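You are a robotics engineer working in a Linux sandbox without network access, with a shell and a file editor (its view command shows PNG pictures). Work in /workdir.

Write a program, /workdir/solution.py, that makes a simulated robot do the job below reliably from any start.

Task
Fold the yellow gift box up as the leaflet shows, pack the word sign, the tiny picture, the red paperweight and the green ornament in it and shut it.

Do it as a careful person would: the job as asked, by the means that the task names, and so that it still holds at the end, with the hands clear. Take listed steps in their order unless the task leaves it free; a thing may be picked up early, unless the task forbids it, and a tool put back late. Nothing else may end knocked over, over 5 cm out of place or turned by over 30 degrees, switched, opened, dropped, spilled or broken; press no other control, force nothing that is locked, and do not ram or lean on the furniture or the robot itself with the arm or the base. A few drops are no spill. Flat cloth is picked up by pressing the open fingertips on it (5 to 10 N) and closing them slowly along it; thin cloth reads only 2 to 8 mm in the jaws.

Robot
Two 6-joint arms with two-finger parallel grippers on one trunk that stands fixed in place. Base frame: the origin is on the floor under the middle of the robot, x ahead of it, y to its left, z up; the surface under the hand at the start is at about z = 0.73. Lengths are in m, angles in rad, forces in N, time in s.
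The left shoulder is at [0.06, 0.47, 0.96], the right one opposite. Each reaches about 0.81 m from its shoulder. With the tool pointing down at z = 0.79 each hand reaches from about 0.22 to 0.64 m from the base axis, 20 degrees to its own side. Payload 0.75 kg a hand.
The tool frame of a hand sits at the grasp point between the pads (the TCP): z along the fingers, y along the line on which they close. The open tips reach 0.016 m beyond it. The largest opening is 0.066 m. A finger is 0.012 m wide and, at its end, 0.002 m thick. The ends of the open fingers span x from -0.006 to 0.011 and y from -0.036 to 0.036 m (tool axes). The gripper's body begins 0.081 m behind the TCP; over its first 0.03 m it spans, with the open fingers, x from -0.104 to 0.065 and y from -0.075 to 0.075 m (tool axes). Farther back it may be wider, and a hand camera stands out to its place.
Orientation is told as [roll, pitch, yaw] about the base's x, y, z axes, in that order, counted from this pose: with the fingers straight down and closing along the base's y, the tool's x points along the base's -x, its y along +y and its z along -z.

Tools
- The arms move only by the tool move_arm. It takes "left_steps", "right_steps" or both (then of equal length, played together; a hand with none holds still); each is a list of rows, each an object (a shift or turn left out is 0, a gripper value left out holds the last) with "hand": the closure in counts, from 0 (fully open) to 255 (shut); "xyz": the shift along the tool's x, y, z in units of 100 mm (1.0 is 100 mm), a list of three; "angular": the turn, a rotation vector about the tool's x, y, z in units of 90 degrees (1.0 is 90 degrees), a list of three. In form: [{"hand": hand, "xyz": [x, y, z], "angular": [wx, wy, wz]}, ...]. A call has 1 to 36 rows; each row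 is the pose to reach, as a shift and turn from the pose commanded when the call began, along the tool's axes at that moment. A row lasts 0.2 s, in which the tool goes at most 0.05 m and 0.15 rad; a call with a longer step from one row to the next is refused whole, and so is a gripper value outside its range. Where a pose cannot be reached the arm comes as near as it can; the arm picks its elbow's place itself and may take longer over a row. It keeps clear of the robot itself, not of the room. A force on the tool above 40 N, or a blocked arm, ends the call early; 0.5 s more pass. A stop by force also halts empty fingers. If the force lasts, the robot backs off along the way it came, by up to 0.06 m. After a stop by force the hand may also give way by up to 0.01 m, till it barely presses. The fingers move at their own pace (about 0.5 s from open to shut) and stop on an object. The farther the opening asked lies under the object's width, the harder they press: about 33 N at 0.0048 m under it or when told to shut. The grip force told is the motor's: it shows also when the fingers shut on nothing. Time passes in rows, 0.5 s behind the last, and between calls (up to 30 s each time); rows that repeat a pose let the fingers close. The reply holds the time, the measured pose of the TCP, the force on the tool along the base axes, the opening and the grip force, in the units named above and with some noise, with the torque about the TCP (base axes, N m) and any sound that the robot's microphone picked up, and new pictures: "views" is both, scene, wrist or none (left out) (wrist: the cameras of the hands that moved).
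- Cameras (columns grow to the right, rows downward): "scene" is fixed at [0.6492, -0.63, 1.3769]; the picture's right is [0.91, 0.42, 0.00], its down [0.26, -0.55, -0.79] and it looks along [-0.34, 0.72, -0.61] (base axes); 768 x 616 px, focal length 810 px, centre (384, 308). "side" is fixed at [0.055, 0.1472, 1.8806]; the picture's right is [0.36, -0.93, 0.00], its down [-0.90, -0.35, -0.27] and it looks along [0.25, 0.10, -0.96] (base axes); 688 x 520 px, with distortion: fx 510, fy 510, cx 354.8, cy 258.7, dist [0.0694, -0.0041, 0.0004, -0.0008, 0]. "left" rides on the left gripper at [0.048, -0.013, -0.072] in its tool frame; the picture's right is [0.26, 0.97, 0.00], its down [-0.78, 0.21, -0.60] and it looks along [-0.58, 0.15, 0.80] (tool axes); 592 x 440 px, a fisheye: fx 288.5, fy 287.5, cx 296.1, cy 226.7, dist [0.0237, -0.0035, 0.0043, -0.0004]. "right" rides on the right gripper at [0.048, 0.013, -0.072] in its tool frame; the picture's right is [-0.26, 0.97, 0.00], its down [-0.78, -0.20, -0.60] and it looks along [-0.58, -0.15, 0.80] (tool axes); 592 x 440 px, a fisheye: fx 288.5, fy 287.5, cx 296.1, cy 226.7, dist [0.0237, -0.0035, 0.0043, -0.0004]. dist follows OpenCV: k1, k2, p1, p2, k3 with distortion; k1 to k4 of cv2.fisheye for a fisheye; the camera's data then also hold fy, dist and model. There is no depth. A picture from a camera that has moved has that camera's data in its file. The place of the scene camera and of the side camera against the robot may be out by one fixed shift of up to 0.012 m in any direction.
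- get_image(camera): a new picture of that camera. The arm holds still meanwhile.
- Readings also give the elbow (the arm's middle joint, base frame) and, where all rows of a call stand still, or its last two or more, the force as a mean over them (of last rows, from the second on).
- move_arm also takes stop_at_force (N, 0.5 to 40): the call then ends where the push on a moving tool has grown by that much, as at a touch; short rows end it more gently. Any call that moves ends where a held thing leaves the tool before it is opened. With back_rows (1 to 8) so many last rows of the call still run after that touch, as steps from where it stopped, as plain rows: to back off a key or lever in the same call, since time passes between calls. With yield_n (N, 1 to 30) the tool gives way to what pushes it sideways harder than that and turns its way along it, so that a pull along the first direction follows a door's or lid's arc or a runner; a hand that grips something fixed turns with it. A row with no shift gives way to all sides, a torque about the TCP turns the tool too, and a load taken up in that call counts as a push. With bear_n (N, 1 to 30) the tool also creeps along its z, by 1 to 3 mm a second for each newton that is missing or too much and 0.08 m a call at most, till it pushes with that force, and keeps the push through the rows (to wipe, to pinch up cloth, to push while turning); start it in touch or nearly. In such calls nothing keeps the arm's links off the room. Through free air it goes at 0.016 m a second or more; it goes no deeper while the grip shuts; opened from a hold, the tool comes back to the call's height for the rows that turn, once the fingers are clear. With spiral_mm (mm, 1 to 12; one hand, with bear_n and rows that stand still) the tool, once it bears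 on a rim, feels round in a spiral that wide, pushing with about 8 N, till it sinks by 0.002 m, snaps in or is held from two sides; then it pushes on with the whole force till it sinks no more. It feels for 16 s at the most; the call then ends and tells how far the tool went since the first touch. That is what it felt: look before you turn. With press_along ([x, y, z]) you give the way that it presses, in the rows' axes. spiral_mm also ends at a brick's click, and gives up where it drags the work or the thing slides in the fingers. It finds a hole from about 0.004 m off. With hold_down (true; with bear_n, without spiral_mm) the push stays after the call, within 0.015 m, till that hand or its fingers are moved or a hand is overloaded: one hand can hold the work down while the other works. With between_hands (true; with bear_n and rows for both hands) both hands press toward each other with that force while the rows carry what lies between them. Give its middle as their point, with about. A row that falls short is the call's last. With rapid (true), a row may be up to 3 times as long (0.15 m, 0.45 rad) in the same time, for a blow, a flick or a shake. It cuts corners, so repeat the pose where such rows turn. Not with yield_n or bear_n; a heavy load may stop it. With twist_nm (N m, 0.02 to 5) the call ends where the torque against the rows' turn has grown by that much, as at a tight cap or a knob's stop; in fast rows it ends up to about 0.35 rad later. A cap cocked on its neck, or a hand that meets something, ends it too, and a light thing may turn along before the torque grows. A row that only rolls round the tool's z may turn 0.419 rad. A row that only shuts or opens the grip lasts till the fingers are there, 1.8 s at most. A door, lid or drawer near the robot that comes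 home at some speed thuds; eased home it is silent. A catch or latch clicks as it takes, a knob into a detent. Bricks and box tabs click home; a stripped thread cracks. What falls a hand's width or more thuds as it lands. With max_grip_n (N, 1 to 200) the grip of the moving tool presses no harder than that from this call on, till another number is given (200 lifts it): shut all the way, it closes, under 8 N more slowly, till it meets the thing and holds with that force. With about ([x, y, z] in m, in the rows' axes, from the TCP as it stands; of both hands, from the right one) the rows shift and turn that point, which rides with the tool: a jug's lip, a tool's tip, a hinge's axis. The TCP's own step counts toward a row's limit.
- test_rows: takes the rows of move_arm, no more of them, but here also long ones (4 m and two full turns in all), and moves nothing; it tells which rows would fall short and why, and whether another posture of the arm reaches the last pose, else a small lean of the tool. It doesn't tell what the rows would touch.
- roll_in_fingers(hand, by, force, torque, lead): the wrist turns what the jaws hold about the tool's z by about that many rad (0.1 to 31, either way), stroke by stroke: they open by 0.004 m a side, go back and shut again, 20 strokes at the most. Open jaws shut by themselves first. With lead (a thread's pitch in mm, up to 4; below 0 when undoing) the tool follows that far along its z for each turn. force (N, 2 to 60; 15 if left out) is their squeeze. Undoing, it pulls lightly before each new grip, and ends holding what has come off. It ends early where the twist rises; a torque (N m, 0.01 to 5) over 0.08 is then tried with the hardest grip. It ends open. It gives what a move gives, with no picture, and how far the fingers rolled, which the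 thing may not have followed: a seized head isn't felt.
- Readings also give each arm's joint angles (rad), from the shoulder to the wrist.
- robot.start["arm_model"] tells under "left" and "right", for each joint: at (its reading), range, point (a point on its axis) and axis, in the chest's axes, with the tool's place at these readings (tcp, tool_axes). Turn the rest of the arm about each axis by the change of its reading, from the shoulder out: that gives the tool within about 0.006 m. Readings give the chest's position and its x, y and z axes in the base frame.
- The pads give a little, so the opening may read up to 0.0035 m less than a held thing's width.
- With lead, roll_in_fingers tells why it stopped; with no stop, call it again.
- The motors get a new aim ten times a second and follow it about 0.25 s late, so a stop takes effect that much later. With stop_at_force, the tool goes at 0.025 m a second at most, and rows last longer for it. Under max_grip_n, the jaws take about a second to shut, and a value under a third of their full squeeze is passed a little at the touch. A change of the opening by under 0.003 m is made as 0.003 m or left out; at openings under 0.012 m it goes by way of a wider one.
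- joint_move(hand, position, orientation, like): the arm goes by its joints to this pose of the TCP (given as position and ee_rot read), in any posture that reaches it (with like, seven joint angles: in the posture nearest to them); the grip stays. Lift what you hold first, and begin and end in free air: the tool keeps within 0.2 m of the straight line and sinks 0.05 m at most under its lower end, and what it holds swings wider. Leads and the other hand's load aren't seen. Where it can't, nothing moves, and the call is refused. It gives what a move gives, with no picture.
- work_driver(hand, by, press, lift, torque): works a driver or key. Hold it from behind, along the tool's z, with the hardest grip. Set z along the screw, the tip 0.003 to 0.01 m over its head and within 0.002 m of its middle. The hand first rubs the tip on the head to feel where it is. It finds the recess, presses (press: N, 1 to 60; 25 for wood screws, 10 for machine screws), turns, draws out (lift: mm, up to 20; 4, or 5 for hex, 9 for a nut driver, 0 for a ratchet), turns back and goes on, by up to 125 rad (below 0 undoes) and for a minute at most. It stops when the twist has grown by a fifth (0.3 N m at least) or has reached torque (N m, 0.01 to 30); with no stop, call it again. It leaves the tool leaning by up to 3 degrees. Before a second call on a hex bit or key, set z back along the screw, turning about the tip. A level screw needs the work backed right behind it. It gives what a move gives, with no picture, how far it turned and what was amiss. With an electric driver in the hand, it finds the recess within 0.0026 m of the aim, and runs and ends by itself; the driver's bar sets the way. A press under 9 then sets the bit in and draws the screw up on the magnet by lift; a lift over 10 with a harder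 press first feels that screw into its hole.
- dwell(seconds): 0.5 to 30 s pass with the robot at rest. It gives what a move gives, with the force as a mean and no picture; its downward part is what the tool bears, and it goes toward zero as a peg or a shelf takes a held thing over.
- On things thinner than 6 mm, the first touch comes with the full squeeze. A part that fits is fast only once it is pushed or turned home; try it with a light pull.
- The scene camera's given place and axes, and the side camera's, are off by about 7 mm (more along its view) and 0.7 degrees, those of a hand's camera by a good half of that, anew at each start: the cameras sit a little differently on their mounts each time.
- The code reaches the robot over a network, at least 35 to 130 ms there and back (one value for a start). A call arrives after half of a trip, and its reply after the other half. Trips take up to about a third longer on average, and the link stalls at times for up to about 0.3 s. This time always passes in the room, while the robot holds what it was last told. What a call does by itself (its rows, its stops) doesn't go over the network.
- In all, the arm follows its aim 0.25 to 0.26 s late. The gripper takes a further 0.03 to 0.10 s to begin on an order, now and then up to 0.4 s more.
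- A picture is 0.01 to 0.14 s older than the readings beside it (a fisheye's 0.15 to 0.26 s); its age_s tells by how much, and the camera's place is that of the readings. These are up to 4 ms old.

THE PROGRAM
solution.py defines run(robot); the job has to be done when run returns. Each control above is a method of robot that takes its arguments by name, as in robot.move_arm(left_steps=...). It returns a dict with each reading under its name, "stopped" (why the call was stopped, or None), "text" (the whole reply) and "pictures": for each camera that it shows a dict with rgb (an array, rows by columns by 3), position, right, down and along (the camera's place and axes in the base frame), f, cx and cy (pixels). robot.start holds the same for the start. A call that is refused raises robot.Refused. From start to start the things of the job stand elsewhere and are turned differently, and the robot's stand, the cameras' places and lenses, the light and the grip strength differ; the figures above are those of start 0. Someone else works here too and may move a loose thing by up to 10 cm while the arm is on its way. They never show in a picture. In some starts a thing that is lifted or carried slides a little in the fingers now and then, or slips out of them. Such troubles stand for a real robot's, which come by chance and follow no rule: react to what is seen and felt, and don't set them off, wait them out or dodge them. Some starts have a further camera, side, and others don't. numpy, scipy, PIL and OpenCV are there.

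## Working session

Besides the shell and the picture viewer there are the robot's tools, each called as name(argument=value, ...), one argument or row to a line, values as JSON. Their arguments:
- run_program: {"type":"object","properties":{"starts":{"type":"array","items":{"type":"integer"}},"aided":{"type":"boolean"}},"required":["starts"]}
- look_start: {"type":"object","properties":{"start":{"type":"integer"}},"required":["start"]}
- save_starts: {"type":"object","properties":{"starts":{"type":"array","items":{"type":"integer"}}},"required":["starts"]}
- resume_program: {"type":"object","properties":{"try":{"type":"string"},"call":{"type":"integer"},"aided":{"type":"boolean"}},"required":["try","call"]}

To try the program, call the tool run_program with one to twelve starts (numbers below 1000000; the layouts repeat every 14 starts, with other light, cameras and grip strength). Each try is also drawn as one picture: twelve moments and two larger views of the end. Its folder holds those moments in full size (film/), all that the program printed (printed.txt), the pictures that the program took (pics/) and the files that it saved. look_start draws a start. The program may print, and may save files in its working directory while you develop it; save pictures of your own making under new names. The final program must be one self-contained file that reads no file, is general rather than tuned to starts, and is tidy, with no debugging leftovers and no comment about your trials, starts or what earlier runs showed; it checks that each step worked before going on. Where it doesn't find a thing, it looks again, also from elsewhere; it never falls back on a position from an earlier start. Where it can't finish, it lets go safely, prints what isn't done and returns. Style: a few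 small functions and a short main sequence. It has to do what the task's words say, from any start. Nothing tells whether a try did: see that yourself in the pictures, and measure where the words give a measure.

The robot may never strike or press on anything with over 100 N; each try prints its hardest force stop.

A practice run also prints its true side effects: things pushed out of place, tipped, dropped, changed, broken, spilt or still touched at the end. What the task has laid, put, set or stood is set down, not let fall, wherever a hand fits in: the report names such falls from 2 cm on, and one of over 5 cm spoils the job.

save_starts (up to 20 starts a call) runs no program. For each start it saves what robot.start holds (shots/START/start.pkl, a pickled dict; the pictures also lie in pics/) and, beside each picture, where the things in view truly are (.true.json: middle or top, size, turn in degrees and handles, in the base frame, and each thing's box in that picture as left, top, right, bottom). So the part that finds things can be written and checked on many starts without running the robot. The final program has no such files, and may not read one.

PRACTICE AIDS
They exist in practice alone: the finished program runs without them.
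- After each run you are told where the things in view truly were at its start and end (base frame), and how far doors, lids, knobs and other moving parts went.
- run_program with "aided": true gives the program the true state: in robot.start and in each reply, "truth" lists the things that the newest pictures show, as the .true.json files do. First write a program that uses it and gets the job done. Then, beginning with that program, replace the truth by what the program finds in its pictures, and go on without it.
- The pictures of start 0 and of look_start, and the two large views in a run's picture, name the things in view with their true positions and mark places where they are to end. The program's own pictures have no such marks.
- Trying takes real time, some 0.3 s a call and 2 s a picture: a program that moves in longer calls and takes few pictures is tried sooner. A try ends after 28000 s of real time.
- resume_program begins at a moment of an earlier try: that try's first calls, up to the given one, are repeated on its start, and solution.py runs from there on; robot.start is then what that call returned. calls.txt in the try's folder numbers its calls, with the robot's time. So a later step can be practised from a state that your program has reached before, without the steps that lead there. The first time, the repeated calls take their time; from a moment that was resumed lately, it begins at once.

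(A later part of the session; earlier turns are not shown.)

```bash
cd /workdir && cat ops.py
```

```text
from track import *
import itertools, copy
def lean(way,tilt,back=None):
    """Fingers tilted from straight down towards way."""
    way=unit(way); return aim(way*sin(tilt)-Z*cos(tilt),way if back is None else back)
def outward(arm,box,p=(0,0,0)):
    v=box.T[:3,:3].T@(box.point(p)-shoulder(arm.name)); return unit([v[0],v[1],0])
def park(g,arm): g.fly(arm,pose([0.30,-0.30*SIDE[arm.name],0.98],DOWN))
def snap(g,arm): v=View(g.picture(arm.name),arm,g.reply); prepare(v,g.arms); return v
def look(g,arm,target,height=0.2,tilt=5,swing=0,roll=0):
    """A view of a point on the table from the hand's camera, that high above it."""
    v=(target-shoulder(arm.name))*(1,1,0); R=turn(unit(v),np.radians(roll))@lean(rz(np.radians(swing))@v,tilt)
    ray=R@[-sin(18),0,cos(18)]; T=pose(target+ray*height/ray[2]-R@[0.048,0,-0.072],R)
    wrist=T[:3,3]-0.2*R[:,2]-shoulder(arm.name); far=np.hypot(*wrist[:2])
    T[:2,3]-=wrist[:2]/far*max(0,far-np.sqrt(0.575**2-wrist[2]**2))
    g.fly(arm,T,grip=0,rest=2); return snap(g,arm)
def survey(g):
    box,_=find_blank([View(p) for p in g.robot.start['pictures'].values()]); views=[]; park(g,g.right)
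    for n,arm in enumerate(g.arms):
        for i,spot in enumerate([(.25,5,0,0),(.18,0,50,15),(.17,10,-50,-15),(.16,-10+20*n,0,25),(.16,15,20,-25),(.16,0,-20,0)]):
            views.append(look(g,arm,box.point((0,30-60*n,0)),*spot))
            if n==i==0: box,_=find_blank(views,box)
            box=fit(box,views,arms=g.arms[:n+1],radii=(40,30,20,12,6,3,2) if i==0 else (20,10,5,2))
            print('(%d %.2f %.2f)'%(box.edges,box.share,box.rms),end=' ')
        print((arm.offset*1e3).round(),(arm.mount*1e3).round()); park(g,arm)
    return box
def locate(g,box,creases=(),p=(0,0,0),arm=None,**spot):
    if g.robot is None: return box
    view=look(g,arm or g.left,box.point(p),**spot); box=track(box,[view],creases)
    if creases: box=max([track(Box(box.x,box.y,box.yaw,{**box.angles,creases[0]:box.angles[creases[0]]+d}),[view],creases,(.002,.01,12)) for d in (0,-15,15)],key=lambda b:b.share)
    g.est=box
    print('  seen %.4f %.4f %.1f'%(box.x,box.y,np.degrees(box.yaw)),{c:round(box.angles[c]) for c in creases},'(%d %.2f)'%(box.edges,box.share),'true',g.info(),g.angles())
    return box
def toe(R, y=0.0):
    """The lowest point of a fingertip whose inner face is y from the middle."""
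    return np.array([-6 * np.clip(R[2, 0] * 20, -1, 1), y - 2 * np.clip(R[2, 1] * 5, -1, 1) * (y == 0), 16])
def rise(g, arm, mm=70, **options):
    T = arm.pose; g.go(arm, T, rest=0, step=6); g.go(arm, pose(Z * mm / 1000) @ T, step=20, **options)
def descend(g, arm, T, grip, way=Z):
    """Flies to above the pose and comes down to 5 mm over it."""
    above = lambda mm: pose(way * mm / 1000) @ T
    g.fly(arm, above(75), grip=grip); g.go(arm, above(20)); g.go(arm, above(5), step=5)
def bear(g, arm, poses, forces, point, **options):
    Q = arm.orders(poses, forces, point); g.play({arm: Q + Q[-1:]}, **options)
def hold(g, arm, T, point, force=20, against=np.zeros(3)):
    descend(g, arm, T, 255)
    bear(g, arm, [pose(Z * h / 1000) @ T for h in (3, 1, 0, 0, 0, 0, 0, 0)], [-Z * force * t + against * u for t, u in ((0, 0), (0, 0), (0.2, 0), (0.5, 0), (0.8, 0), (1, 0), (1, 0.5), (1, 1))], point)
def walls(box):
    P = np.vstack(box.rims()); return cKDTree(np.vstack([P[P[:, 2] > TABLE + 0.012], [0, 0, 0]]))
def distance(tree, P): return min(tree.query(P, distance_upper_bound=0.06)[0].min(), 0.06) * 1000
def holds(arm, box, spots):
    """Ways for the arm to press on one of the spots, the best first: (worth, pose, point of the finger, hull)."""
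    found = []; tree = walls(box)
    for rank, p in enumerate(spots):
        for tilt, swing, spin in itertools.product((10, 25, 40), (0, -35, 35, -70, 70), (0, -45, 45, 90)):
            R = lean(rz(np.radians(swing)) @ outward(arm, box), tilt) @ rz(np.radians(spin))
            T = box.tool((*p, CARD), R, toe(R)); P, room = sweep(arm, [T, pose(Z * 0.075) @ T])
            if room > 3: found.append((min(room, 25, 2 * distance(tree, P)) - rank - tilt / 15 - abs(swing) / 70 - abs(spin) / 90, T, toe(R), P[:len(P) // 2], (p, tilt, swing, spin)))
    return sorted(found, key=lambda h: -h[0])
def tilted(box, y, angle):
    """The move that tips the box about its line at y so that the other end rises."""
    T = box.T @ pose((0, y / 1000, 0)); return T @ pose((0, 0, 0), rx(-np.sign(y) * np.radians(angle))) @ inv(T)
def pinches(arm, box, spots, moves):
    """Ways for the arm to pinch a wall at one of the spots and move it, the best first."""
    found = []
    for (rank, (name, p)), more, flip, cant in itertools.product(enumerate(spots), (0, 8), (1, -1), (0, -20, 20, -35, 35, -50, 50)):
        if name == 'front' and more: continue
        T = pinch(box, name, p, -PANELS[name][2], flip, cant, {name: 88 + more})
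        if name == 'front': T = pose(box.way(Y * 0.0035)) @ pinch(box, name, p, Y, flip, cant, {name: 90 - more})
        P, room = sweep(arm, [M @ T for M in moves] + [T @ pose(-Z * 0.06)], 30)
        if room > 3: found.append((min(room, 25) - rank - abs(cant) / 15 - more / 3, T, None, P[:len(P) // (len(moves) + 1)], (name, p, more, flip, cant)))
    return sorted(found, key=lambda h: -h[0])
def clamp(g, arm, T, opening=46):
    descend(g, arm, T, counts(opening), -T[:3, 2]); g.go(arm, T, step=3); g.go(arm, T, grip=255, rest=3, free=False); print('  grip %.1f' % arm.opening)
def unclamp(g, arm):
    T = arm.pose; g.go(arm, T, grip=counts(30), rest=2, free=False); g.go(arm, T @ pose(-Z * 0.07))
def plan(g, box, options, spots):
    """Picks an arm, one of the options (cost, what, poses, opening) for it, and a hold for the other arm, with most room."""
    best = (0,)
    for arm, other in (g.arms, g.arms[::-1]):
        swept = [(min(room, 25) - cost, what, P) for cost, what, poses, opening in options for P, room in [sweep(arm, poses, opening)]]
        swept = sorted((s for s in swept if s[0] > best[0]), key=lambda s: -s[0])[:12]
        grips = (spots(other) if callable(spots) else holds(other, box, spots)) if swept else []
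        for worth, what, P in swept:
            tree = cKDTree(P)
            for value, T, point, H, how in grips:
                if min(worth, value) + (worth + value) / 10 <= best[0]: break
                score = min(worth, value, distance(tree, H) - 12) + (worth + value) / 10
                if score > best[0]: best = (score, arm, what, other, T, point, how)
    if len(best) == 1: raise Trouble('the hands cannot both reach the box')
    print('  plan %.0f'%best[0], best[1].name, best[2][-1], 'hold', best[6]); return best[1:6]
class Flap:
    """A flap that lies on the table, worked at one place along its crease."""
    def __init__(self, name, along, length=None):
        _, point, way, outline = PANELS[name]; self.inward = -way; self.along = np.abs(np.cross(Z, way))
        self.crease = np.array([*point, CARD / 2]) + self.along * along
        self.length = length or ((np.array(outline) - point) @ way[:2]).max()
    def out(self, angle): return Z * sin(angle) - self.inward * cos(angle)
    def under(self, angle, radius): return self.crease + self.out(angle) * radius - self.out(angle + 90) * CARD / 2
    def axes(self, tilt, cant, flip): return lean(self.inward, tilt, self.along * flip) @ ry(np.radians(cant))
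def lift_pose(box, flap, R, angle, opening=66, out=0):
    point = np.array([0, -opening / 2 * np.sign(R[:, 1] @ flap.inward), 16])
    return box.tool(flap.under(angle, flap.length + out), R, point), point
def lift(g, arm, box, flap, R, least, most):
    """Raises a flat flap by its edge: the closing finger finds the edge, the arm presses on it and takes it up by friction."""
    start, point = lift_pose(box, flap, R, 0, out=4)
    descend(g, arm, start, 0); bear(g, arm, [pose(Z * h / 1000) @ start for h in (3, 1, 0, -1)], [-Z * f for f in (0, 0, 1, 3)], point)
    def where(t):
        p=box.place(arm,point*(1,arm.opening/66,1))-flap.crease; u=-p@flap.inward
        print(t,'r%.1f z%.1f a%.0f o%.0f F%s'%(np.hypot(u,p[2])-flap.length,p[2]+1.5,np.degrees(np.arctan2(p[2]+1.5,u)),arm.opening,(-np.array([box.way(flap.inward),Z])@arm.force).round()),end=';'); return p
    where('  down'); floor = box.place(arm, point)[2]
    arm.grip = 255; bear(g, arm, [pose(-Z / 1000) @ start] * 10, [-Z * 3] * 10, point, max_grip_n=4.5); where('  seat')
    opening = arm.opening; seat = box.place(arm, point * (1, opening / 66, 1)); nominal, flap = flap, copy.copy(flap); arm.goal = arm.q; shift = np.zeros(3)
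    flap.crease = flap.crease + (*seat[:2], floor) - flap.under(0, flap.length); held = 0
    for angles, seconds in ((np.r_[0, 0, 0:8.1:1], 0), (np.r_[9.5:14.1:1.5], 10), (np.r_[16:21:2], 10), (np.r_[22:27:2], 5), (np.r_[29:36:3], 0)):
        path = [lift_pose(box, flap, R, a, opening) for a in angles]
        bear(g, arm, [T for T, _ in path], [box.way(flap.out(a + 90) * (min(a, 20) / 6 - 1.5) - flap.out(a) * min(least + a / 4, most)) for a in angles], path[0][1])
        if seconds: g.wait(seconds)
        where('  up')
        if opening - arm.opening > 22: break
        held = angles[-1]; edge = box.place(arm, point * (1, arm.opening / 66, 1)); shift = flap.inward * (flap.inward @ (edge - nominal.under(held, flap.length)))
    T = arm.pose; g.go(arm, T, grip=0, rest=2, free=False, max_grip_n=200)
    g.go(arm, pose(box.way(-flap.inward * 0.012)) @ T, step=8); rise(g, arm, 40, views='wrist'); print('->',g.angles(),g.info())
    return held, shift
def side_path(flap):
    """Where the fingertip goes to push a side wall up and far over, and the force that it needs."""
    return [(np.maximum(flap.under(a, flap.length) - flap.out(max(a, 72)) * min(10, 5 + a / 12), (-999, -999, 0.8)),
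             flap.out(a + 90) * np.interp(a, (0, 80, 130, 152), (0, 4, 5, 10)) + flap.inward * np.interp(a, (30, 80), (6, 0))) for a in np.r_[7, 7, 12:153:10]]
def front_path(flap):
    """Where the fingertip goes to stand the front wall up, and the force that it needs."""
    edge = [(flap.under(a, flap.length) - Z * min(10, 6 + a / 5), flap.inward * 4) for a in np.r_[5, 5, 8:24:3]]
    return edge + [(flap.crease - flap.inward * d + Z * 24, flap.inward * np.interp(d, (1.5, 30), (7, 3))) for d in np.linspace(68, 1.5, 11)]
def fold_poses(box, flap, R, path): 
    point = toe(R, -18 * np.sign(R[:, 1] @ flap.inward)); return [box.tool(p, R, point) for p, _ in path(flap)], point
def fold(g, arm, box, flap, R, path, seconds):
    """Gets a finger under a raised flap, pushes it over and holds it there so that the crease sets."""
    poses, point = fold_poses(box, flap, R, path); start = pose(box.way(-flap.inward * 0.008)) @ poses[0]; forces = [box.way(f) for _, f in path(flap)]
    descend(g, arm, start, counts(36)); g.go(arm, start, step=3, free=False)
    bear(g, arm, [blend(start, poses[0], 0.5), poses[0]] + poses, [np.zeros(3), forces[0] / 3] + forces, point)
    print('  folded',(box.place(arm,point)-apply(inv(box.T)@poses[-1],point/1000)*1000).round(1),end=' '); g.wait(seconds); g.see(arm.name); print(g.angles(),end=' ')
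    back = pose(box.way(Z * 0.008 - flap.inward * 0.03)) @ poses[-1]
    g.go(arm, back, pose(Z * 0.07) @ back, step=10, views='wrist'); print('->',g.angles(),g.info())
def plan_flap(g, box, name, places, spots, path, length=None):
    options = []
    for (rank, (first, then)), flip in itertools.product(enumerate(places), (1, -1)):
        lifted, pushed = Flap(name, first, length), Flap(name, then, length); R = lifted.axes(7, 0, flip)
        up = [lift_pose(box, lifted, R, a, 50)[0] for a in (0, 35)]; over = fold_poses(box, pushed, R, path)[0]
        options.append((rank, (lifted, pushed, R, (first, then, flip)), up + over[::4] + over[-1:], 45))
    return plan(g, box, options, spots)
def raise_flap(g, box, name, places, spots, path, force=(6, 9), length=None):
    arm, (lifted, pushed, R, _), other, T, point = plan_flap(g, box, name, places, spots, path, length)
    park(g, arm); hold(g, other, T, point, 22, against=box.way(-lifted.inward * 5)); print('  holder', other.force)
    held = 0
    for _ in range(3):
        held, shift = lift(g, arm, box, lifted, R, force[0], force[int(held < 14)]); print('  held',held,shift.round(1))
        box = Box(*box.point(shift)[:2], box.yaw, box.angles)
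        if held > 25 or g.robot is None: break
    fold(g, arm, box, pushed, R, path, 20); park(g, arm); rise(g, other); park(g, other)
def pinch(box, name, spot, into, flip, cant, angles):
    """The tool's pose with the fingertips at a spot of a panel, entered along into, at these crease angles."""
    M = folded({**box.angles, **angles})[name]
    return box.tool(apply(M, (*spot, CARD / 2)), M[:3, :3] @ aim(into, np.cross(into, Z) * flip) @ ry(np.radians(cant)))
def ear_path(box, name, R):
    side = PANELS[name][0]; s = side[1]; end = np.sign(PANELS[name][2][1])
    first = box.angles.get(name, 0); steps = [(first, 24), (first, 12)] + [(a, 3) for a in np.linspace(first, 130, 15)]; places = [folded({side: min(90, box.angles[side] + 4), name: a})[name] for a, _ in steps]
    return [box.tool(apply(M, (97 * s, 101 * end, -off)), R) for M, (_, off) in zip(places, steps)], [box.way(M[:3, 2]) * max(a, 0) / 80 for M, (a, _) in zip(places, steps)]
def plan_ear(g, box, name):
    options = []; s = name[1]; end = np.sign(PANELS[name][2][1])
    for swing, tilt, spin in itertools.product((0, -20, 20, -35), (40, 30, 50), (0, 180)):
        R = lean(rz(np.radians(swing * s * end)) @ Y * -end, tilt) @ rz(np.radians(spin))
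        options.append((abs(tilt - 40) / 5 + abs(swing) / 5, (R, (swing, tilt, spin)), ear_path(box, name, R)[0][::8], 0))
    return plan(g, box, options, [(0, -20 * end), (-35 * s, -20 * end), (0, -45 * end), (-35 * s, -45 * end), (0, 10 * end)])
def fold_ear(g, box, name):
    arm, (R, _), other, T, point = plan_ear(g, box, name); park(g, arm); hold(g, other, T, point, 18)
    poses, forces = ear_path(box, name, R); descend(g, arm, poses[0], 255, -poses[0][:3, 2]); g.go(arm, poses[0], step=3)
    bear(g, arm, poses[:8], forces[:8], TIP); g.see(arm.name); print('  ',g.angles(),end=' ')
    bear(g, arm, poses[8:], forces[8:], TIP); g.wait(10); g.see(arm.name); print('  ',g.angles(),end=' ')
    g.go(arm, *poses[-2:-8:-1], step=8, rest=0); rise(g, arm, 50, views='wrist'); print('->',g.angles(),g.info()); park(g, arm); rise(g, other); park(g, other)
STAND = [(100, 3), (72, 3), (69, 9), (65, 15), (58, 22), (48, 27), (36, 29), (24, 29), (14, 28), (7, 27), (2.5, 27), (2.5, 27)]
ROLL = [(-140, 42, 60, 0, 0), (-122, 52, 60, 0, 0), (-106, 62, 60, 1, 0), (-92, 69, 60, 2, 0), (-78, 72, 60, 3, 0), (-65, 72, 60, 3, 1), (-53, 68, 60, 3, 2), (-44, 61, 60, 3, 3), (-38, 52, 60, 2, 4),
        (-36, 44, 60, 1, 5), (-36, 37, 56, 0, 6), (-38, 31, 48, 0, 6), (-42, 25, 38, 0, 6), (-47, 20, 30, 0, 5), (-53, 17, 22, 0, 4), (-59, 16, 15, 0, 2), (-62, 16, 10, 0, 1)]
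def roll_path(box, x, flip, tilt):
    """The tool's poses while the leading finger rolls the inner wall over and down and the other one backs the front wall."""
< truncated lines 184-228 >
...:
    options = []
    for swing, tilt, spin in itertools.product((-30, -50, -70), (45, 35), (0, 180)):
        R = lean(rz(np.radians(swing)) @ X, tilt) @ rz(np.radians(spin)); arc = [(-125, 135, 2), (-98, 135, 2)] + [(-98 + a / 12, 135 - a / 10, a) for a in range(9, 109, 9)]
        poses = [box.tool((x, 70.6 + r * cos(a), r * sin(a)), R, toe(R)) for x, r, a in arc]
        options.append((abs(swing + 30) / 10 + (45 - tilt) / 3 + spin / 90, (poses, (swing, tilt, spin)), poses[::3] + poses[-1:], 0))
    return plan(g, box, options, front_holds(box, [np.eye(4), tilted(box, -72, 15)]))
def raise_lid(g, box):
    arm, (poses, _), other, T, _ = plan_lid(g, box); park(g, arm); clamp(g, other, T)
    g.go(other, tilted(box, -72, 17) @ T, step=5, free=False)
    descend(g, arm, poses[0], 255, -poses[0][:3, 2]); g.go(arm, *poses[:2], step=5, free=False, views='wrist'); print(g.angles(),g.info())
    g.go(other, T, step=5, free=False); bear(g, other, [T] * 3, [-Z * f for f in (4, 8, 12)], TIP)
    g.go(arm, *poses[2:], free=False); g.wait(10); g.see(arm.name); print(g.angles(),g.info())
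    g.go(arm, *poses[-2:-7:-1], rest=0); g.go(arm, poses[-6] @ pose(-Z * 0.08), views='wrist'); print('->',g.angles(),g.info()); park(g, arm); unclamp(g, other); park(g, other)
def plan_flap_turn(g, box, name, most=120, cants=(25, 35)):
    _, crease, way, _ = PANELS[name]; options = []; s = way[0]
    for cant, flip, lower in itertools.product(cants if s else (0, 20, -20, 35), (1, -1), (0, -15, 15, 30)):
        spot, into = ((103 * s, 210), (-s * sin(cant), -cos(cant), 0)) if s else ((0, 257), (sin(cant), -cos(cant), 0))
        turns = [pinch(box, name, spot, into, flip, 0, {name: a, 'back': box.angles['back'] - lower * min(a, 60) / 60}) for a in np.linspace(0, most, 16)]
        options.append((abs(cant - cants[0] * abs(s)) / 5 + abs(lower) / 5, (turns, (cant, flip, lower)), [turns[0] @ pose(-Z * 0.06)] + turns[::3], 20))
    return plan(g, box, options, front_holds(box, [np.eye(4)]))
def turn_flap(g, box, name, most=120, cants=(25, 35)):
    arm, (turns, _), other, T, _ = plan_flap_turn(g, box, name, most, cants); park(g, arm); clamp(g, other, T); bear(g, other, [T] * 3, [-Z * f for f in (4, 8, 12)], TIP)
    new = locate(g, box, ['back', 'lid'], (0, 120, 60), height=.22); M = lambda b: b.T @ np.diag([1e-3, 1e-3, 1e-3, 1]) @ folded(b.angles)['lid']; turns = [M(new) @ inv(M(box)) @ T for T in turns]
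    clamp(g, arm, turns[0], 66); g.go(arm, *turns[1:], free=False)
    g.wait(10); g.see(arm.name); print('  %.1f'%arm.opening,g.angles(),g.info())
    g.go(arm, *turns[-2:int(len(turns)*.55):-1], free=False); unclamp(g, arm); g.see(arm.name); print('->',g.angles(),g.info()); park(g, arm); unclamp(g, other); park(g, other)
def iron_tuck(g, box):
    M = folded(box.angles)['lid']; options = []; steps = [(d, 30) for d in np.linspace(22, -34, 9)] + [(-35, 20), (-35, 11)]
    for cant, flip in itertools.product((0, 15, -15, 30), (1, -1)):
        into = np.array([sin(cant), -cos(cant), 0]); R = M[:3, :3] @ aim(into, np.cross(into, Z) * flip)
        poses = [box.tool(apply(M, (0, 241 + d, o / 2 - np.interp(d, (-25, -5), (1.5, 8)))), R) for d, o in steps]
        options.append((abs(cant) / 5, (poses, (cant, flip)), [poses[0] @ pose(-Z * 0.07)] + poses[::5], 30))
    arm, (poses, _), other, T, _ = plan(g, box, options, front_holds(box, [np.eye(4)])); park(g, arm); clamp(g, other, T); bear(g, other, [T] * 3, [-Z * f for f in (4, 8, 12)], TIP)
    way = box.way(M[:3, 1]); descend(g, arm, poses[0], counts(30), -poses[0][:3, 2]); g.go(arm, poses[0], step=3,views='wrist'); print(g.angles(),g.info(),arm.opening)
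    Q = arm.orders(poses, [-way * f for f in (0, 1, 2, 4, 4, 4, 4, 3, 2, 1, 0)]); g.play({arm: Q[:9] + Q[8:9]}, views='wrist'); print(g.angles(),g.info(),arm.opening)
    arm.grip = counts(steps[-1][1]); g.play({arm: Q[9:] + Q[-1:] * 2}); g.wait(10); g.see(arm.name); print(g.angles(),g.info(),arm.opening)
    g.go(arm, poses[8], grip=counts(45), free=False, rest=2); g.go(arm, poses[0] @ pose(-Z * 0.05), views='wrist'); print('->',g.angles(),g.info()); park(g, arm); unclamp(g, other); park(g, other)
def iron_path(box, name, cant, flip):
    parent, crease, way, _ = PANELS[name]; M = folded(box.angles)[parent]; s = name[1]
    up, depth, steps = (Y, 205, [(d, 28) for d in np.linspace(34, -25, 9)] + [(-26, 18), (-26, 13)]) if parent == 'lid' else (X * s, 102, [(d, 32) for d in np.linspace(34, -28, 9)] + [(-29, 25), (-29, 20)])
    into = -up * cos(cant) - way * sin(cant); R = M[:3, :3] @ aim(into, np.cross(into, Z) * flip)
    return [box.tool(apply(M, np.r_[crease, o / 2 - np.interp(d, (-25, -5), (1.5, 7))] + way * d + up * depth), R) for d, o in steps], steps
def plan_iron(g, box, name, spots):
    options = []
    for cant, flip in itertools.product((15, 0, 30, -15, 45), (1, -1)):
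        poses, steps = iron_path(box, name, cant, flip)
        options.append((abs(cant - 15) / 5, (poses, steps, (cant, flip)), [poses[0] @ pose(-Z * 0.07)] + poses[::5], 28))
    return plan(g, box, options, spots)
def iron(g, box, name, spots, force=4):
    arm, (poses, steps, _), other, T, point = plan_iron(g, box, name, spots); park(g, arm); hold(g, other, T, point, 20); way = box.way(folded(box.angles)[PANELS[name][0]][:3, :3] @ PANELS[name][2])
    descend(g, arm, poses[0], counts(steps[0][1]), -poses[0][:3, 2]); g.go(arm, poses[0], step=3)
    Q = arm.orders(poses, [-way * f * force / 4 for f in (0, 0, 1, 2, 4, 4, 4, 3, 2, 1, 0)]); g.play({arm: Q[:9] + Q[8:9]}, views='wrist'); print(g.angles(),g.info(),arm.opening)
    arm.grip = counts(steps[-1][1]); g.play({arm: Q[9:] + Q[-1:] * 2}); g.wait(10); g.see(arm.name); print(g.angles(),g.info(),arm.opening)
    g.go(arm, poses[8], grip=counts(36), free=False, rest=2); g.go(arm, *poses[7:2:-1], rest=0); g.go(arm, poses[3] @ pose(-Z * 0.09), views='wrist'); print('->',g.angles(),g.info()); park(g, arm); rise(g, other); park(g, other)
def shift(g, box, goal, spots):
    moves = [blend(box.T, goal.T, t) @ inv(box.T) for t in np.linspace(0, 1, 5)]
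    ways = [(h[0], arm, h[1], h[4]) for arm in g.arms for h in pinches(arm, box, spots, moves)[:1]]
    _, arm, T, how = max(ways, key=lambda w: w[0]); print('  shift', arm.name, how); clamp(g, arm, T)
    g.go(arm, *[pose(Z * 0.002) @ M @ T for M in moves], moves[-1] @ T, step=10, free=False); unclamp(g, arm); park(g, arm)
    return Box(goal.x, goal.y, goal.yaw, box.angles)
def tell(g, box):
    for k,n in (('back','back wall'),('lid','lid')): box.angles[k]=g.truth[n]['now']
    if g.robot is None: box.angles.update(back=45,lid=-4)


def mash_path(box, name, most):
    """Where the fingertip goes, and with what force, to press the lid down by a standing flap's edge and fold that flap far over."""
    flap = Flap(name, 0 if name == 'tuck' else 190); first = box.angles[name]; path = []
    for share, a, lift, press in [(1, first, 25, 0), (1, first, 8, 0)] + [(s, first, 0, 1) for s in np.linspace(1, 0, 5)] + [(0, first, 0, 4)] + [(0, a, 0, np.interp(a, (100, 125, 160), (8, 3, 0))) for a in np.linspace(first, most, 13)]:
        slope = max(148 - a, 0); radius = flap.length - 9 * cos(slope); tip = flap.under(a, radius) - flap.out(a + 90) * 9 * sin(slope) + Z * lift
        path.append((apply(folded({c: share * box.angles[c] for c in ('back', 'lid')})['lid'], tip), flap.out(a + 90) * min(150, 5 * (a - first)) / radius - flap.out(a) * press))
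    return path
def mash(g, box, name, most):
    options = []; way = PANELS[name][2]
    for tilt, swing, spin in itertools.product((38, 30), (0, 30, -30), (0, 90, -90, 180)):
        R = lean(rz(np.radians(swing)) @ way, tilt) @ rz(np.radians(spin))
        options.append((abs(tilt - 38) / 4 + abs(swing) / 8, (R, (tilt, swing, spin)), [box.tool(p, R, toe(R)) for p, _ in mash_path(box, name, most)[::4]], 0))
    arm, (R, _), other, T, _ = plan(g, box, options, front_holds(box, [np.eye(4)]))
    if other.grip < 255: park(g, arm); clamp(g, other, T); bear(g, other, [T] * 3, [-Z * f for f in (4, 8, 12)], TIP)
    box = locate(g, box, ['back', 'lid'], (0, 140, 30), height=.22); path = mash_path(box, name, most); poses = [box.tool(p, R, toe(R)) for p, _ in path]; forces = [box.way(F) for _, F in path]
    descend(g, arm, poses[0], 255); bear(g, arm, poses[:9], forces[:9], toe(R), views='wrist'); print(g.angles(), g.info())
    bear(g, arm, poses[9:], forces[9:], toe(R)); g.wait(10); g.see(arm.name); print(g.angles(), g.info(), (box.place(arm, toe(R)) - path[-1][0]).round(1))
    g.go(arm, *poses[-3:7:-2], pose(Z * 0.09) @ poses[8], step=10, views='wrist'); print('->', g.angles(), g.info())
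    return box
def shut_path(box):
    """Where the fingertip goes to get under the lid's left edge, swing the lid up and over, and press it down."""
    back, lid = box.angles['back'], max(box.angles['lid'], -5); on = lambda b, l, x, off: apply(folded({'back': b, 'lid': l})['lid'], (x, 215, -off))
    under = [on(back, lid, x, 0) * (1, 1, 0) + Z * 3 for x in (-110, -68)]
    swing = [on(b, min(lid, 0), -68, np.interp(b, (20, 90), (14, 8))) for b in np.linspace(back + 10, 90, 8)] + [on(88, l, x, 0) for l, x in ((5, -55), (13, -42), (21, -35), (29, -35), (35, -35))]
    return under, swing, [swing[-1] * (1, 1, 0) + Z * z for z in np.linspace(swing[-1][2] - 5, 76, 7)]
def plan_swing(g, box):
    options = []
    for swing, tilt, spin in itertools.product((-20, -40, 0), (45, 35), (0, 180)):
        R = lean(rz(np.radians(swing)) @ X, tilt) @ rz(np.radians(spin))
        options.append((abs(swing + 20) / 10 + (45 - tilt) / 3 + spin / 90, (R, (swing, tilt, spin)), [box.tool(p, R, toe(R)) for p in sum(shut_path(box), [])[::-2]], 0))
    return plan(g, box, options, lambda arm: [h for h in pinches(arm, box, [('front', (52, -97))], [np.eye(4)]) if -0.7 < box.way(X) @ h[1][:3, 2] < -0.5])
def swing_lid(g, box):
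    arm, (R, _), other, T, _ = plan_swing(g, box)
    park(g, arm); clamp(g, other, T); bear(g, other, [T] * 3, [-Z * f for f in (4, 8, 12)], TIP)
    box = locate(g, box, ['back', 'lid'], (0, 120, 30), height=.22)
    under, swing, down = ([box.tool(p, R, toe(R)) for p in part] for part in shut_path(box))
    descend(g, arm, under[0], 255); g.go(arm, *under, step=6, free=False); g.go(arm, *swing[:8], free=False, rest=0)
    g.go(arm, *swing[8:11], step=8, free=False); g.wait(8); g.go(arm, *swing[9:2:-1], free=False, rest=0); g.go(arm, swing[3] @ pose(-Z * 0.07)); park(g, arm); unclamp(g, other); park(g, other)
    box.angles.update(back=52, lid=10); return locate(g, box, ['back', 'lid'], (0, 60, 60), height=.24)
def plan_lower(g, box):
    on = lambda b, l, off=0: apply(folded({'back': b, 'lid': l})['lid'], (-10, 182, -off)); b, l = box.angles['back'], box.angles['lid']
    path = [on(b, l, 35), on(b, l, 8)] + [on(a, l) for a in np.linspace(b + 5, 90, 4)] + [on(90, a) for a in np.linspace(l + 8, 64, 7)]; options = []; blocks = []
    for tilt, swing, spin in itertools.product((45, 52), (0, 25, 45), (0, 180)):
        R = lean(rz(np.radians(swing)) @ -Y, tilt) @ rz(np.radians(spin)); poses = [box.tool(p, R, toe(R)) for p in path]
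        options.append((swing / 10 + (tilt - 45) / 3 + spin / 90, (poses, (tilt, swing, spin)), poses[::3], 0))
    for tilt, cant, spin in itertools.product((35, 28), (0, 20), (0, 180)):
        R = ry(np.radians(cant)) @ lean(Y, tilt) @ rz(np.radians(spin)); T = box.tool((-5, -78, 26), R); P, room = sweep(g.right, [T, pose(box.way(-Y * 0.015)) @ T @ pose(-Z * 0.07)], 50)
        if room > 3: blocks.append((min(room, 25) - cant / 10 - (35 - tilt) / 3, T, TIP, P[:len(P) // 2], (tilt, cant, spin)))
    return plan(g, box, options, lambda arm: sorted(blocks, key=lambda h: -h[0]) if arm is g.right else [])
def lower_lid(g, box):
    arm, (poses, _), other, T, _ = plan_lower(g, box); clear = pose(box.way(-Y * 0.015)) @ T; park(g, arm)
    descend(g, other, clear, counts(50), -T[:3, 2]); g.go(other, clear, T, step=5, free=False)
    descend(g, arm, poses[0], 255, -poses[0][:3, 2]); g.go(arm, *poses[:6], step=10, free=False); print(g.see(), g.info()); g.go(arm, *poses[6:], step=8, free=False); print(g.see(), g.info())
    g.go(other, clear, clear @ pose(-Z * 0.07)); print(g.see(), g.info()); box.angles.update(back=89, lid=62); return box
def plan_tuck(g, box):
    options = []; backs = []
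    for x, tilt, cant in itertools.product((20, 35), (6, 9), (0, 10, 20)):
        R = lean(Y, tilt, X) @ ry(np.radians(cant)); at = lambda y, z, R=R, x=x: box.tool((x, y, z), R, (0, -33 * np.sign(R[1, 1]), 16))
        options.append((x / 15 + tilt - 6 + cant / 5, (at, x, (x, tilt, cant)), [at(-84, 90), at(-84, 56), at(-55, 56), at(-62, 42), at(-35, 42)], 66))
    for tilt, swing, spin in itertools.product((35, 45), (0, 30, 50), (0, 180)):
        R = lean(rz(np.radians(swing)) @ -Y, tilt) @ rz(np.radians(spin)); T = box.tool((25, 77, 26), R); P, room = sweep(g.left, [T, pose(box.way(Y * 0.02) + Z * 0.075) @ T])
        if room > 3: backs.append((min(room, 25) - swing / 10 - (tilt - 35) / 5, R, TIP, P[:len(P) // 2], (tilt, swing, spin)))
    return plan(g, box, options, lambda arm: sorted(backs, key=lambda h: -h[0]) if arm is g.left else [])
def tuck_in(g, box):
    arm, (at, x, _), other, R, _ = plan_tuck(g, box)
    def tell_(t=''): g.see(arm.name); g.see(); print(t, g.angles(), g.info(), box.place(arm, (0, -33 * np.sign(at(0,0)[:3,1]@box.way(Y)), 16)).round(), box.place(other).round())
    g.fly(arm, at(-84, 140), grip=0, rest=2)
    if g.robot: box = track(box, [snap(g, arm)], ['lid']); assert box.share>.6; print('seen',box.x,box.y,np.degrees(box.yaw),box.angles['lid'],box.share,g.info(),g.angles())
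    arm, (at, x, _), other, R, _ = plan_tuck(g, box)
    g.go(arm, at(-84, 95)); g.go(arm, at(-84, 66), step=5, free=False); tell_('on'); rise(g, other)
    back = lambda y: box.tool((x, y, 26), R); descend(g, other, back(95), 255); g.go(other, back(95), back(79), step=5, free=False); tell_('backed')
    def both(poses, forces, **options):
        g.play({arm: arm.orders(poses, [box.way(Y * f - Z * p) for f, p in forces]), other: other.orders([back(77)] * len(poses), [box.way(-Y * f) for f, _ in forces])}, **options)
    both([at(-84, 61)] + [at(y, 56) for y in np.linspace(-84, -55, 9)] + [at(-55, 56)] * 2, [(f, 2) for f in (0, 0, 0, 1, 2.5, 4, 6, 7.5, 9, 10, 10, 10)]); tell_('pushed')
    both([at(y, z) for y, z in zip(np.linspace(-56, -61, 6), np.linspace(54, 42, 6))] + [at(-61, 42)], [(f, p) for f, p in zip((10, 10, 10, 9, 7, 5, 4), (3, 4, 5, 6, 7, 8, 8))]); tell_('in')
    both([at(-64, 42)] * 3, [(2, 6), (0, 4), (0, 2)]); g.go(other, back(95), step=8, free=False); rise(g, other); park(g, other)
    g.go(arm, at(-64, 44), at(-66, 65), step=5, free=False); tell_('let go'); g.go(arm, at(-40, 65), at(-40, 52))
    bear(g, arm, [at(-40, z) for z in (49, 46, 44, 43, 42, 42)], [-Z * f for f in (1, 3, 5, 8, 10, 12)], TIP); g.wait(5); tell_('pressed')
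    rise(g, arm); tell_('off'); g.wait(30); tell_('later')
```

```bash
cd /workdir && sed -n 180,230p ops.py
```

```text
ROLL = [(-140, 42, 60, 0, 0), (-122, 52, 60, 0, 0), (-106, 62, 60, 1, 0), (-92, 69, 60, 2, 0), (-78, 72, 60, 3, 0), (-65, 72, 60, 3, 1), (-53, 68, 60, 3, 2), (-44, 61, 60, 3, 3), (-38, 52, 60, 2, 4),
        (-36, 44, 60, 1, 5), (-36, 37, 56, 0, 6), (-38, 31, 48, 0, 6), (-42, 25, 38, 0, 6), (-47, 20, 30, 0, 5), (-53, 17, 22, 0, 4), (-59, 16, 15, 0, 2), (-62, 16, 10, 0, 1)]
def roll_path(box, x, flip, tilt):
    """The tool's poses while the leading finger rolls the inner wall over and down and the other one backs the front wall."""
    poses = []
    for y, z, opening, _, _ in ROLL:
        R = lean(Y, tilt + np.interp(opening, (10, 40), (0, 12)), X * flip); poses.append(box.tool((x, y, z), R, (0, opening / 2 * np.sign(R[1, 1]), 16)))
    return poses
def plan_front(g, box):
    for s in (-1, 1):
        options = []
        for x, flip, last, swing in itertools.product((45, 30), (1, -1), (0, 4, 8), (0, -20, 20)):
            R = lean(rz(np.radians(swing)) @ Y, 45); push = [box.tool((x * s, -70.6 - d, z), R, toe(R)) for d, z in STAND]; roll = roll_path(box, x * s, flip, last)
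            options.append((last / 1.5 + abs(swing) / 10 + (45 - x) / 5, (push, toe(R), roll, (x * s, flip, last, swing)), push[::3] + [blend(push[-1], roll[0], 0.5)] + roll[::4], 60))
        try: return plan(g, box, options, lambda arm: pinches(arm, box, [(('side', s), (104 * s, y)) for y in (20, 40)], [np.eye(4), tilted(box, 230, 6)]))
        except Trouble: pass
    raise Trouble('no')
def work(g, arm, poses, forces, point, other, T, press=14, grips=None, **options):
    """Moves one hand against the forces while the other presses the box down and holds against them."""
    orders = {arm: arm.orders(poses, forces, point), other: other.orders([T] * len(poses), [-F * (1, 1, 0) - Z * press for F in forces])}
    g.play({a: Q + Q[-1:] for a, Q in orders.items()}, grips=grips, **options)
    if grips: arm.grip = grips[-1]
def fold_front(g, box):
    arm, (push, point, roll, _), other, T, _ = plan_front(g, box); park(g, arm); clamp(g, other, T)
    g.go(other, tilted(box, 230, 6) @ T, step=5, free=False)
    descend(g, arm, push[0], 255, -push[0][:3, 2]); g.go(arm, push[0], push[1], step=5, free=False, views='both'); print(g.angles(),g.info(),box.place(other),box.place(arm))
    g.go(other, T, step=5, free=False); bear(g, other, [T] * 3, [-Z * f for f in (5, 10, 14)], TIP)
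    work(g, arm, push[2:], [box.way(Y * f) for f in np.linspace(0, 6.5, len(push) - 2)], point, other, T); g.wait(20); g.see(arm.name); print(g.angles(),g.info(),box.place(arm),box.place(other))
    work(g, arm, push[-2:5:-1] + [pose(box.way(-Y * d)) @ push[-1] for d in (0.055, 0.075)], [box.way(Y * f) for f in (6, 4, 2, 1, 0, 0, 0)], point, other, T)
    g.go(arm, roll[0], grip=counts(60), views='wrist'); print(g.angles(),g.info())
    for k in range(1,len(roll),2):
        rows=ROLL[k:k+2]; work(g, arm, roll[k:k+2], [box.way(Y * r[3] - Z * r[4]) for r in rows], TIP, other, T, grips=[counts(r[2]) if r[2]>12 else 255 for r in rows], views='wrist')
        print('  %.0f'%arm.opening,g.angles(),(box.place(arm)-apply(inv(box.T)@roll[k:k+2][-1],TIP/1000)*1000).round(0),box.place(other).round(0))
    g.wait(3); g.see(arm.name); print('  %.1f'%arm.opening,g.angles()); g.go(arm, roll[-1], grip=counts(30), free=False, rest=2); rise(g, arm, 60, views='wrist'); print('->',g.angles(),g.info()); park(g, arm); unclamp(g, other); park(g, other)
def carry(g, arm, box, goal, name, spots):
    """Moves the box by a standing wall, pinched at one of the spots."""
    along = np.cross(Z, PANELS[name][2]); best = (0,)
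    for (rank, p), more, flip, cant in itertools.product(enumerate(spots), (0, 10), (1, -1), (0, -20, 20, -35, 35)):
        M = folded({name: max(90, box.angles[name]) + more})[name]
        R = aim(-M[:3, :3] @ PANELS[name][2], along * flip) @ ry(np.radians(cant)); A, B = (b.tool(apply(M, (*p, CARD / 2)), R) for b in (box, goal))
        room = min(20, sweep(arm, [blend(A, B, t) for t in np.linspace(0, 1, 7)], 40)[1]) - abs(cant) / 10 - rank - more / 3
        if room > best[0]: best = (room, A, B)
    if len(best) == 1: raise Trouble('the box cannot be moved there')
    _, A, B = best; descend(g, arm, A, 110); g.go(arm, A, step=3); g.go(arm, A, grip=255, rest=3, free=False)
    g.go(arm, pose(Z * 0.002) @ A, pose(Z * 0.002) @ B, B, step=10, free=False); g.go(arm, B, grip=110, rest=2, free=False); rise(g, arm, 60)
    return Box(goal.x, goal.y, goal.yaw, box.angles)

def front_holds(box, moves): return lambda arm: pinches(arm, box, [('front', (x, -92)) for x in (30, 0, 55)], moves)
def plan_lid(g, box):
    options = []
    for swing, tilt, spin in itertools.product((-30, -50, -70), (45, 35), (0, 180)):
```

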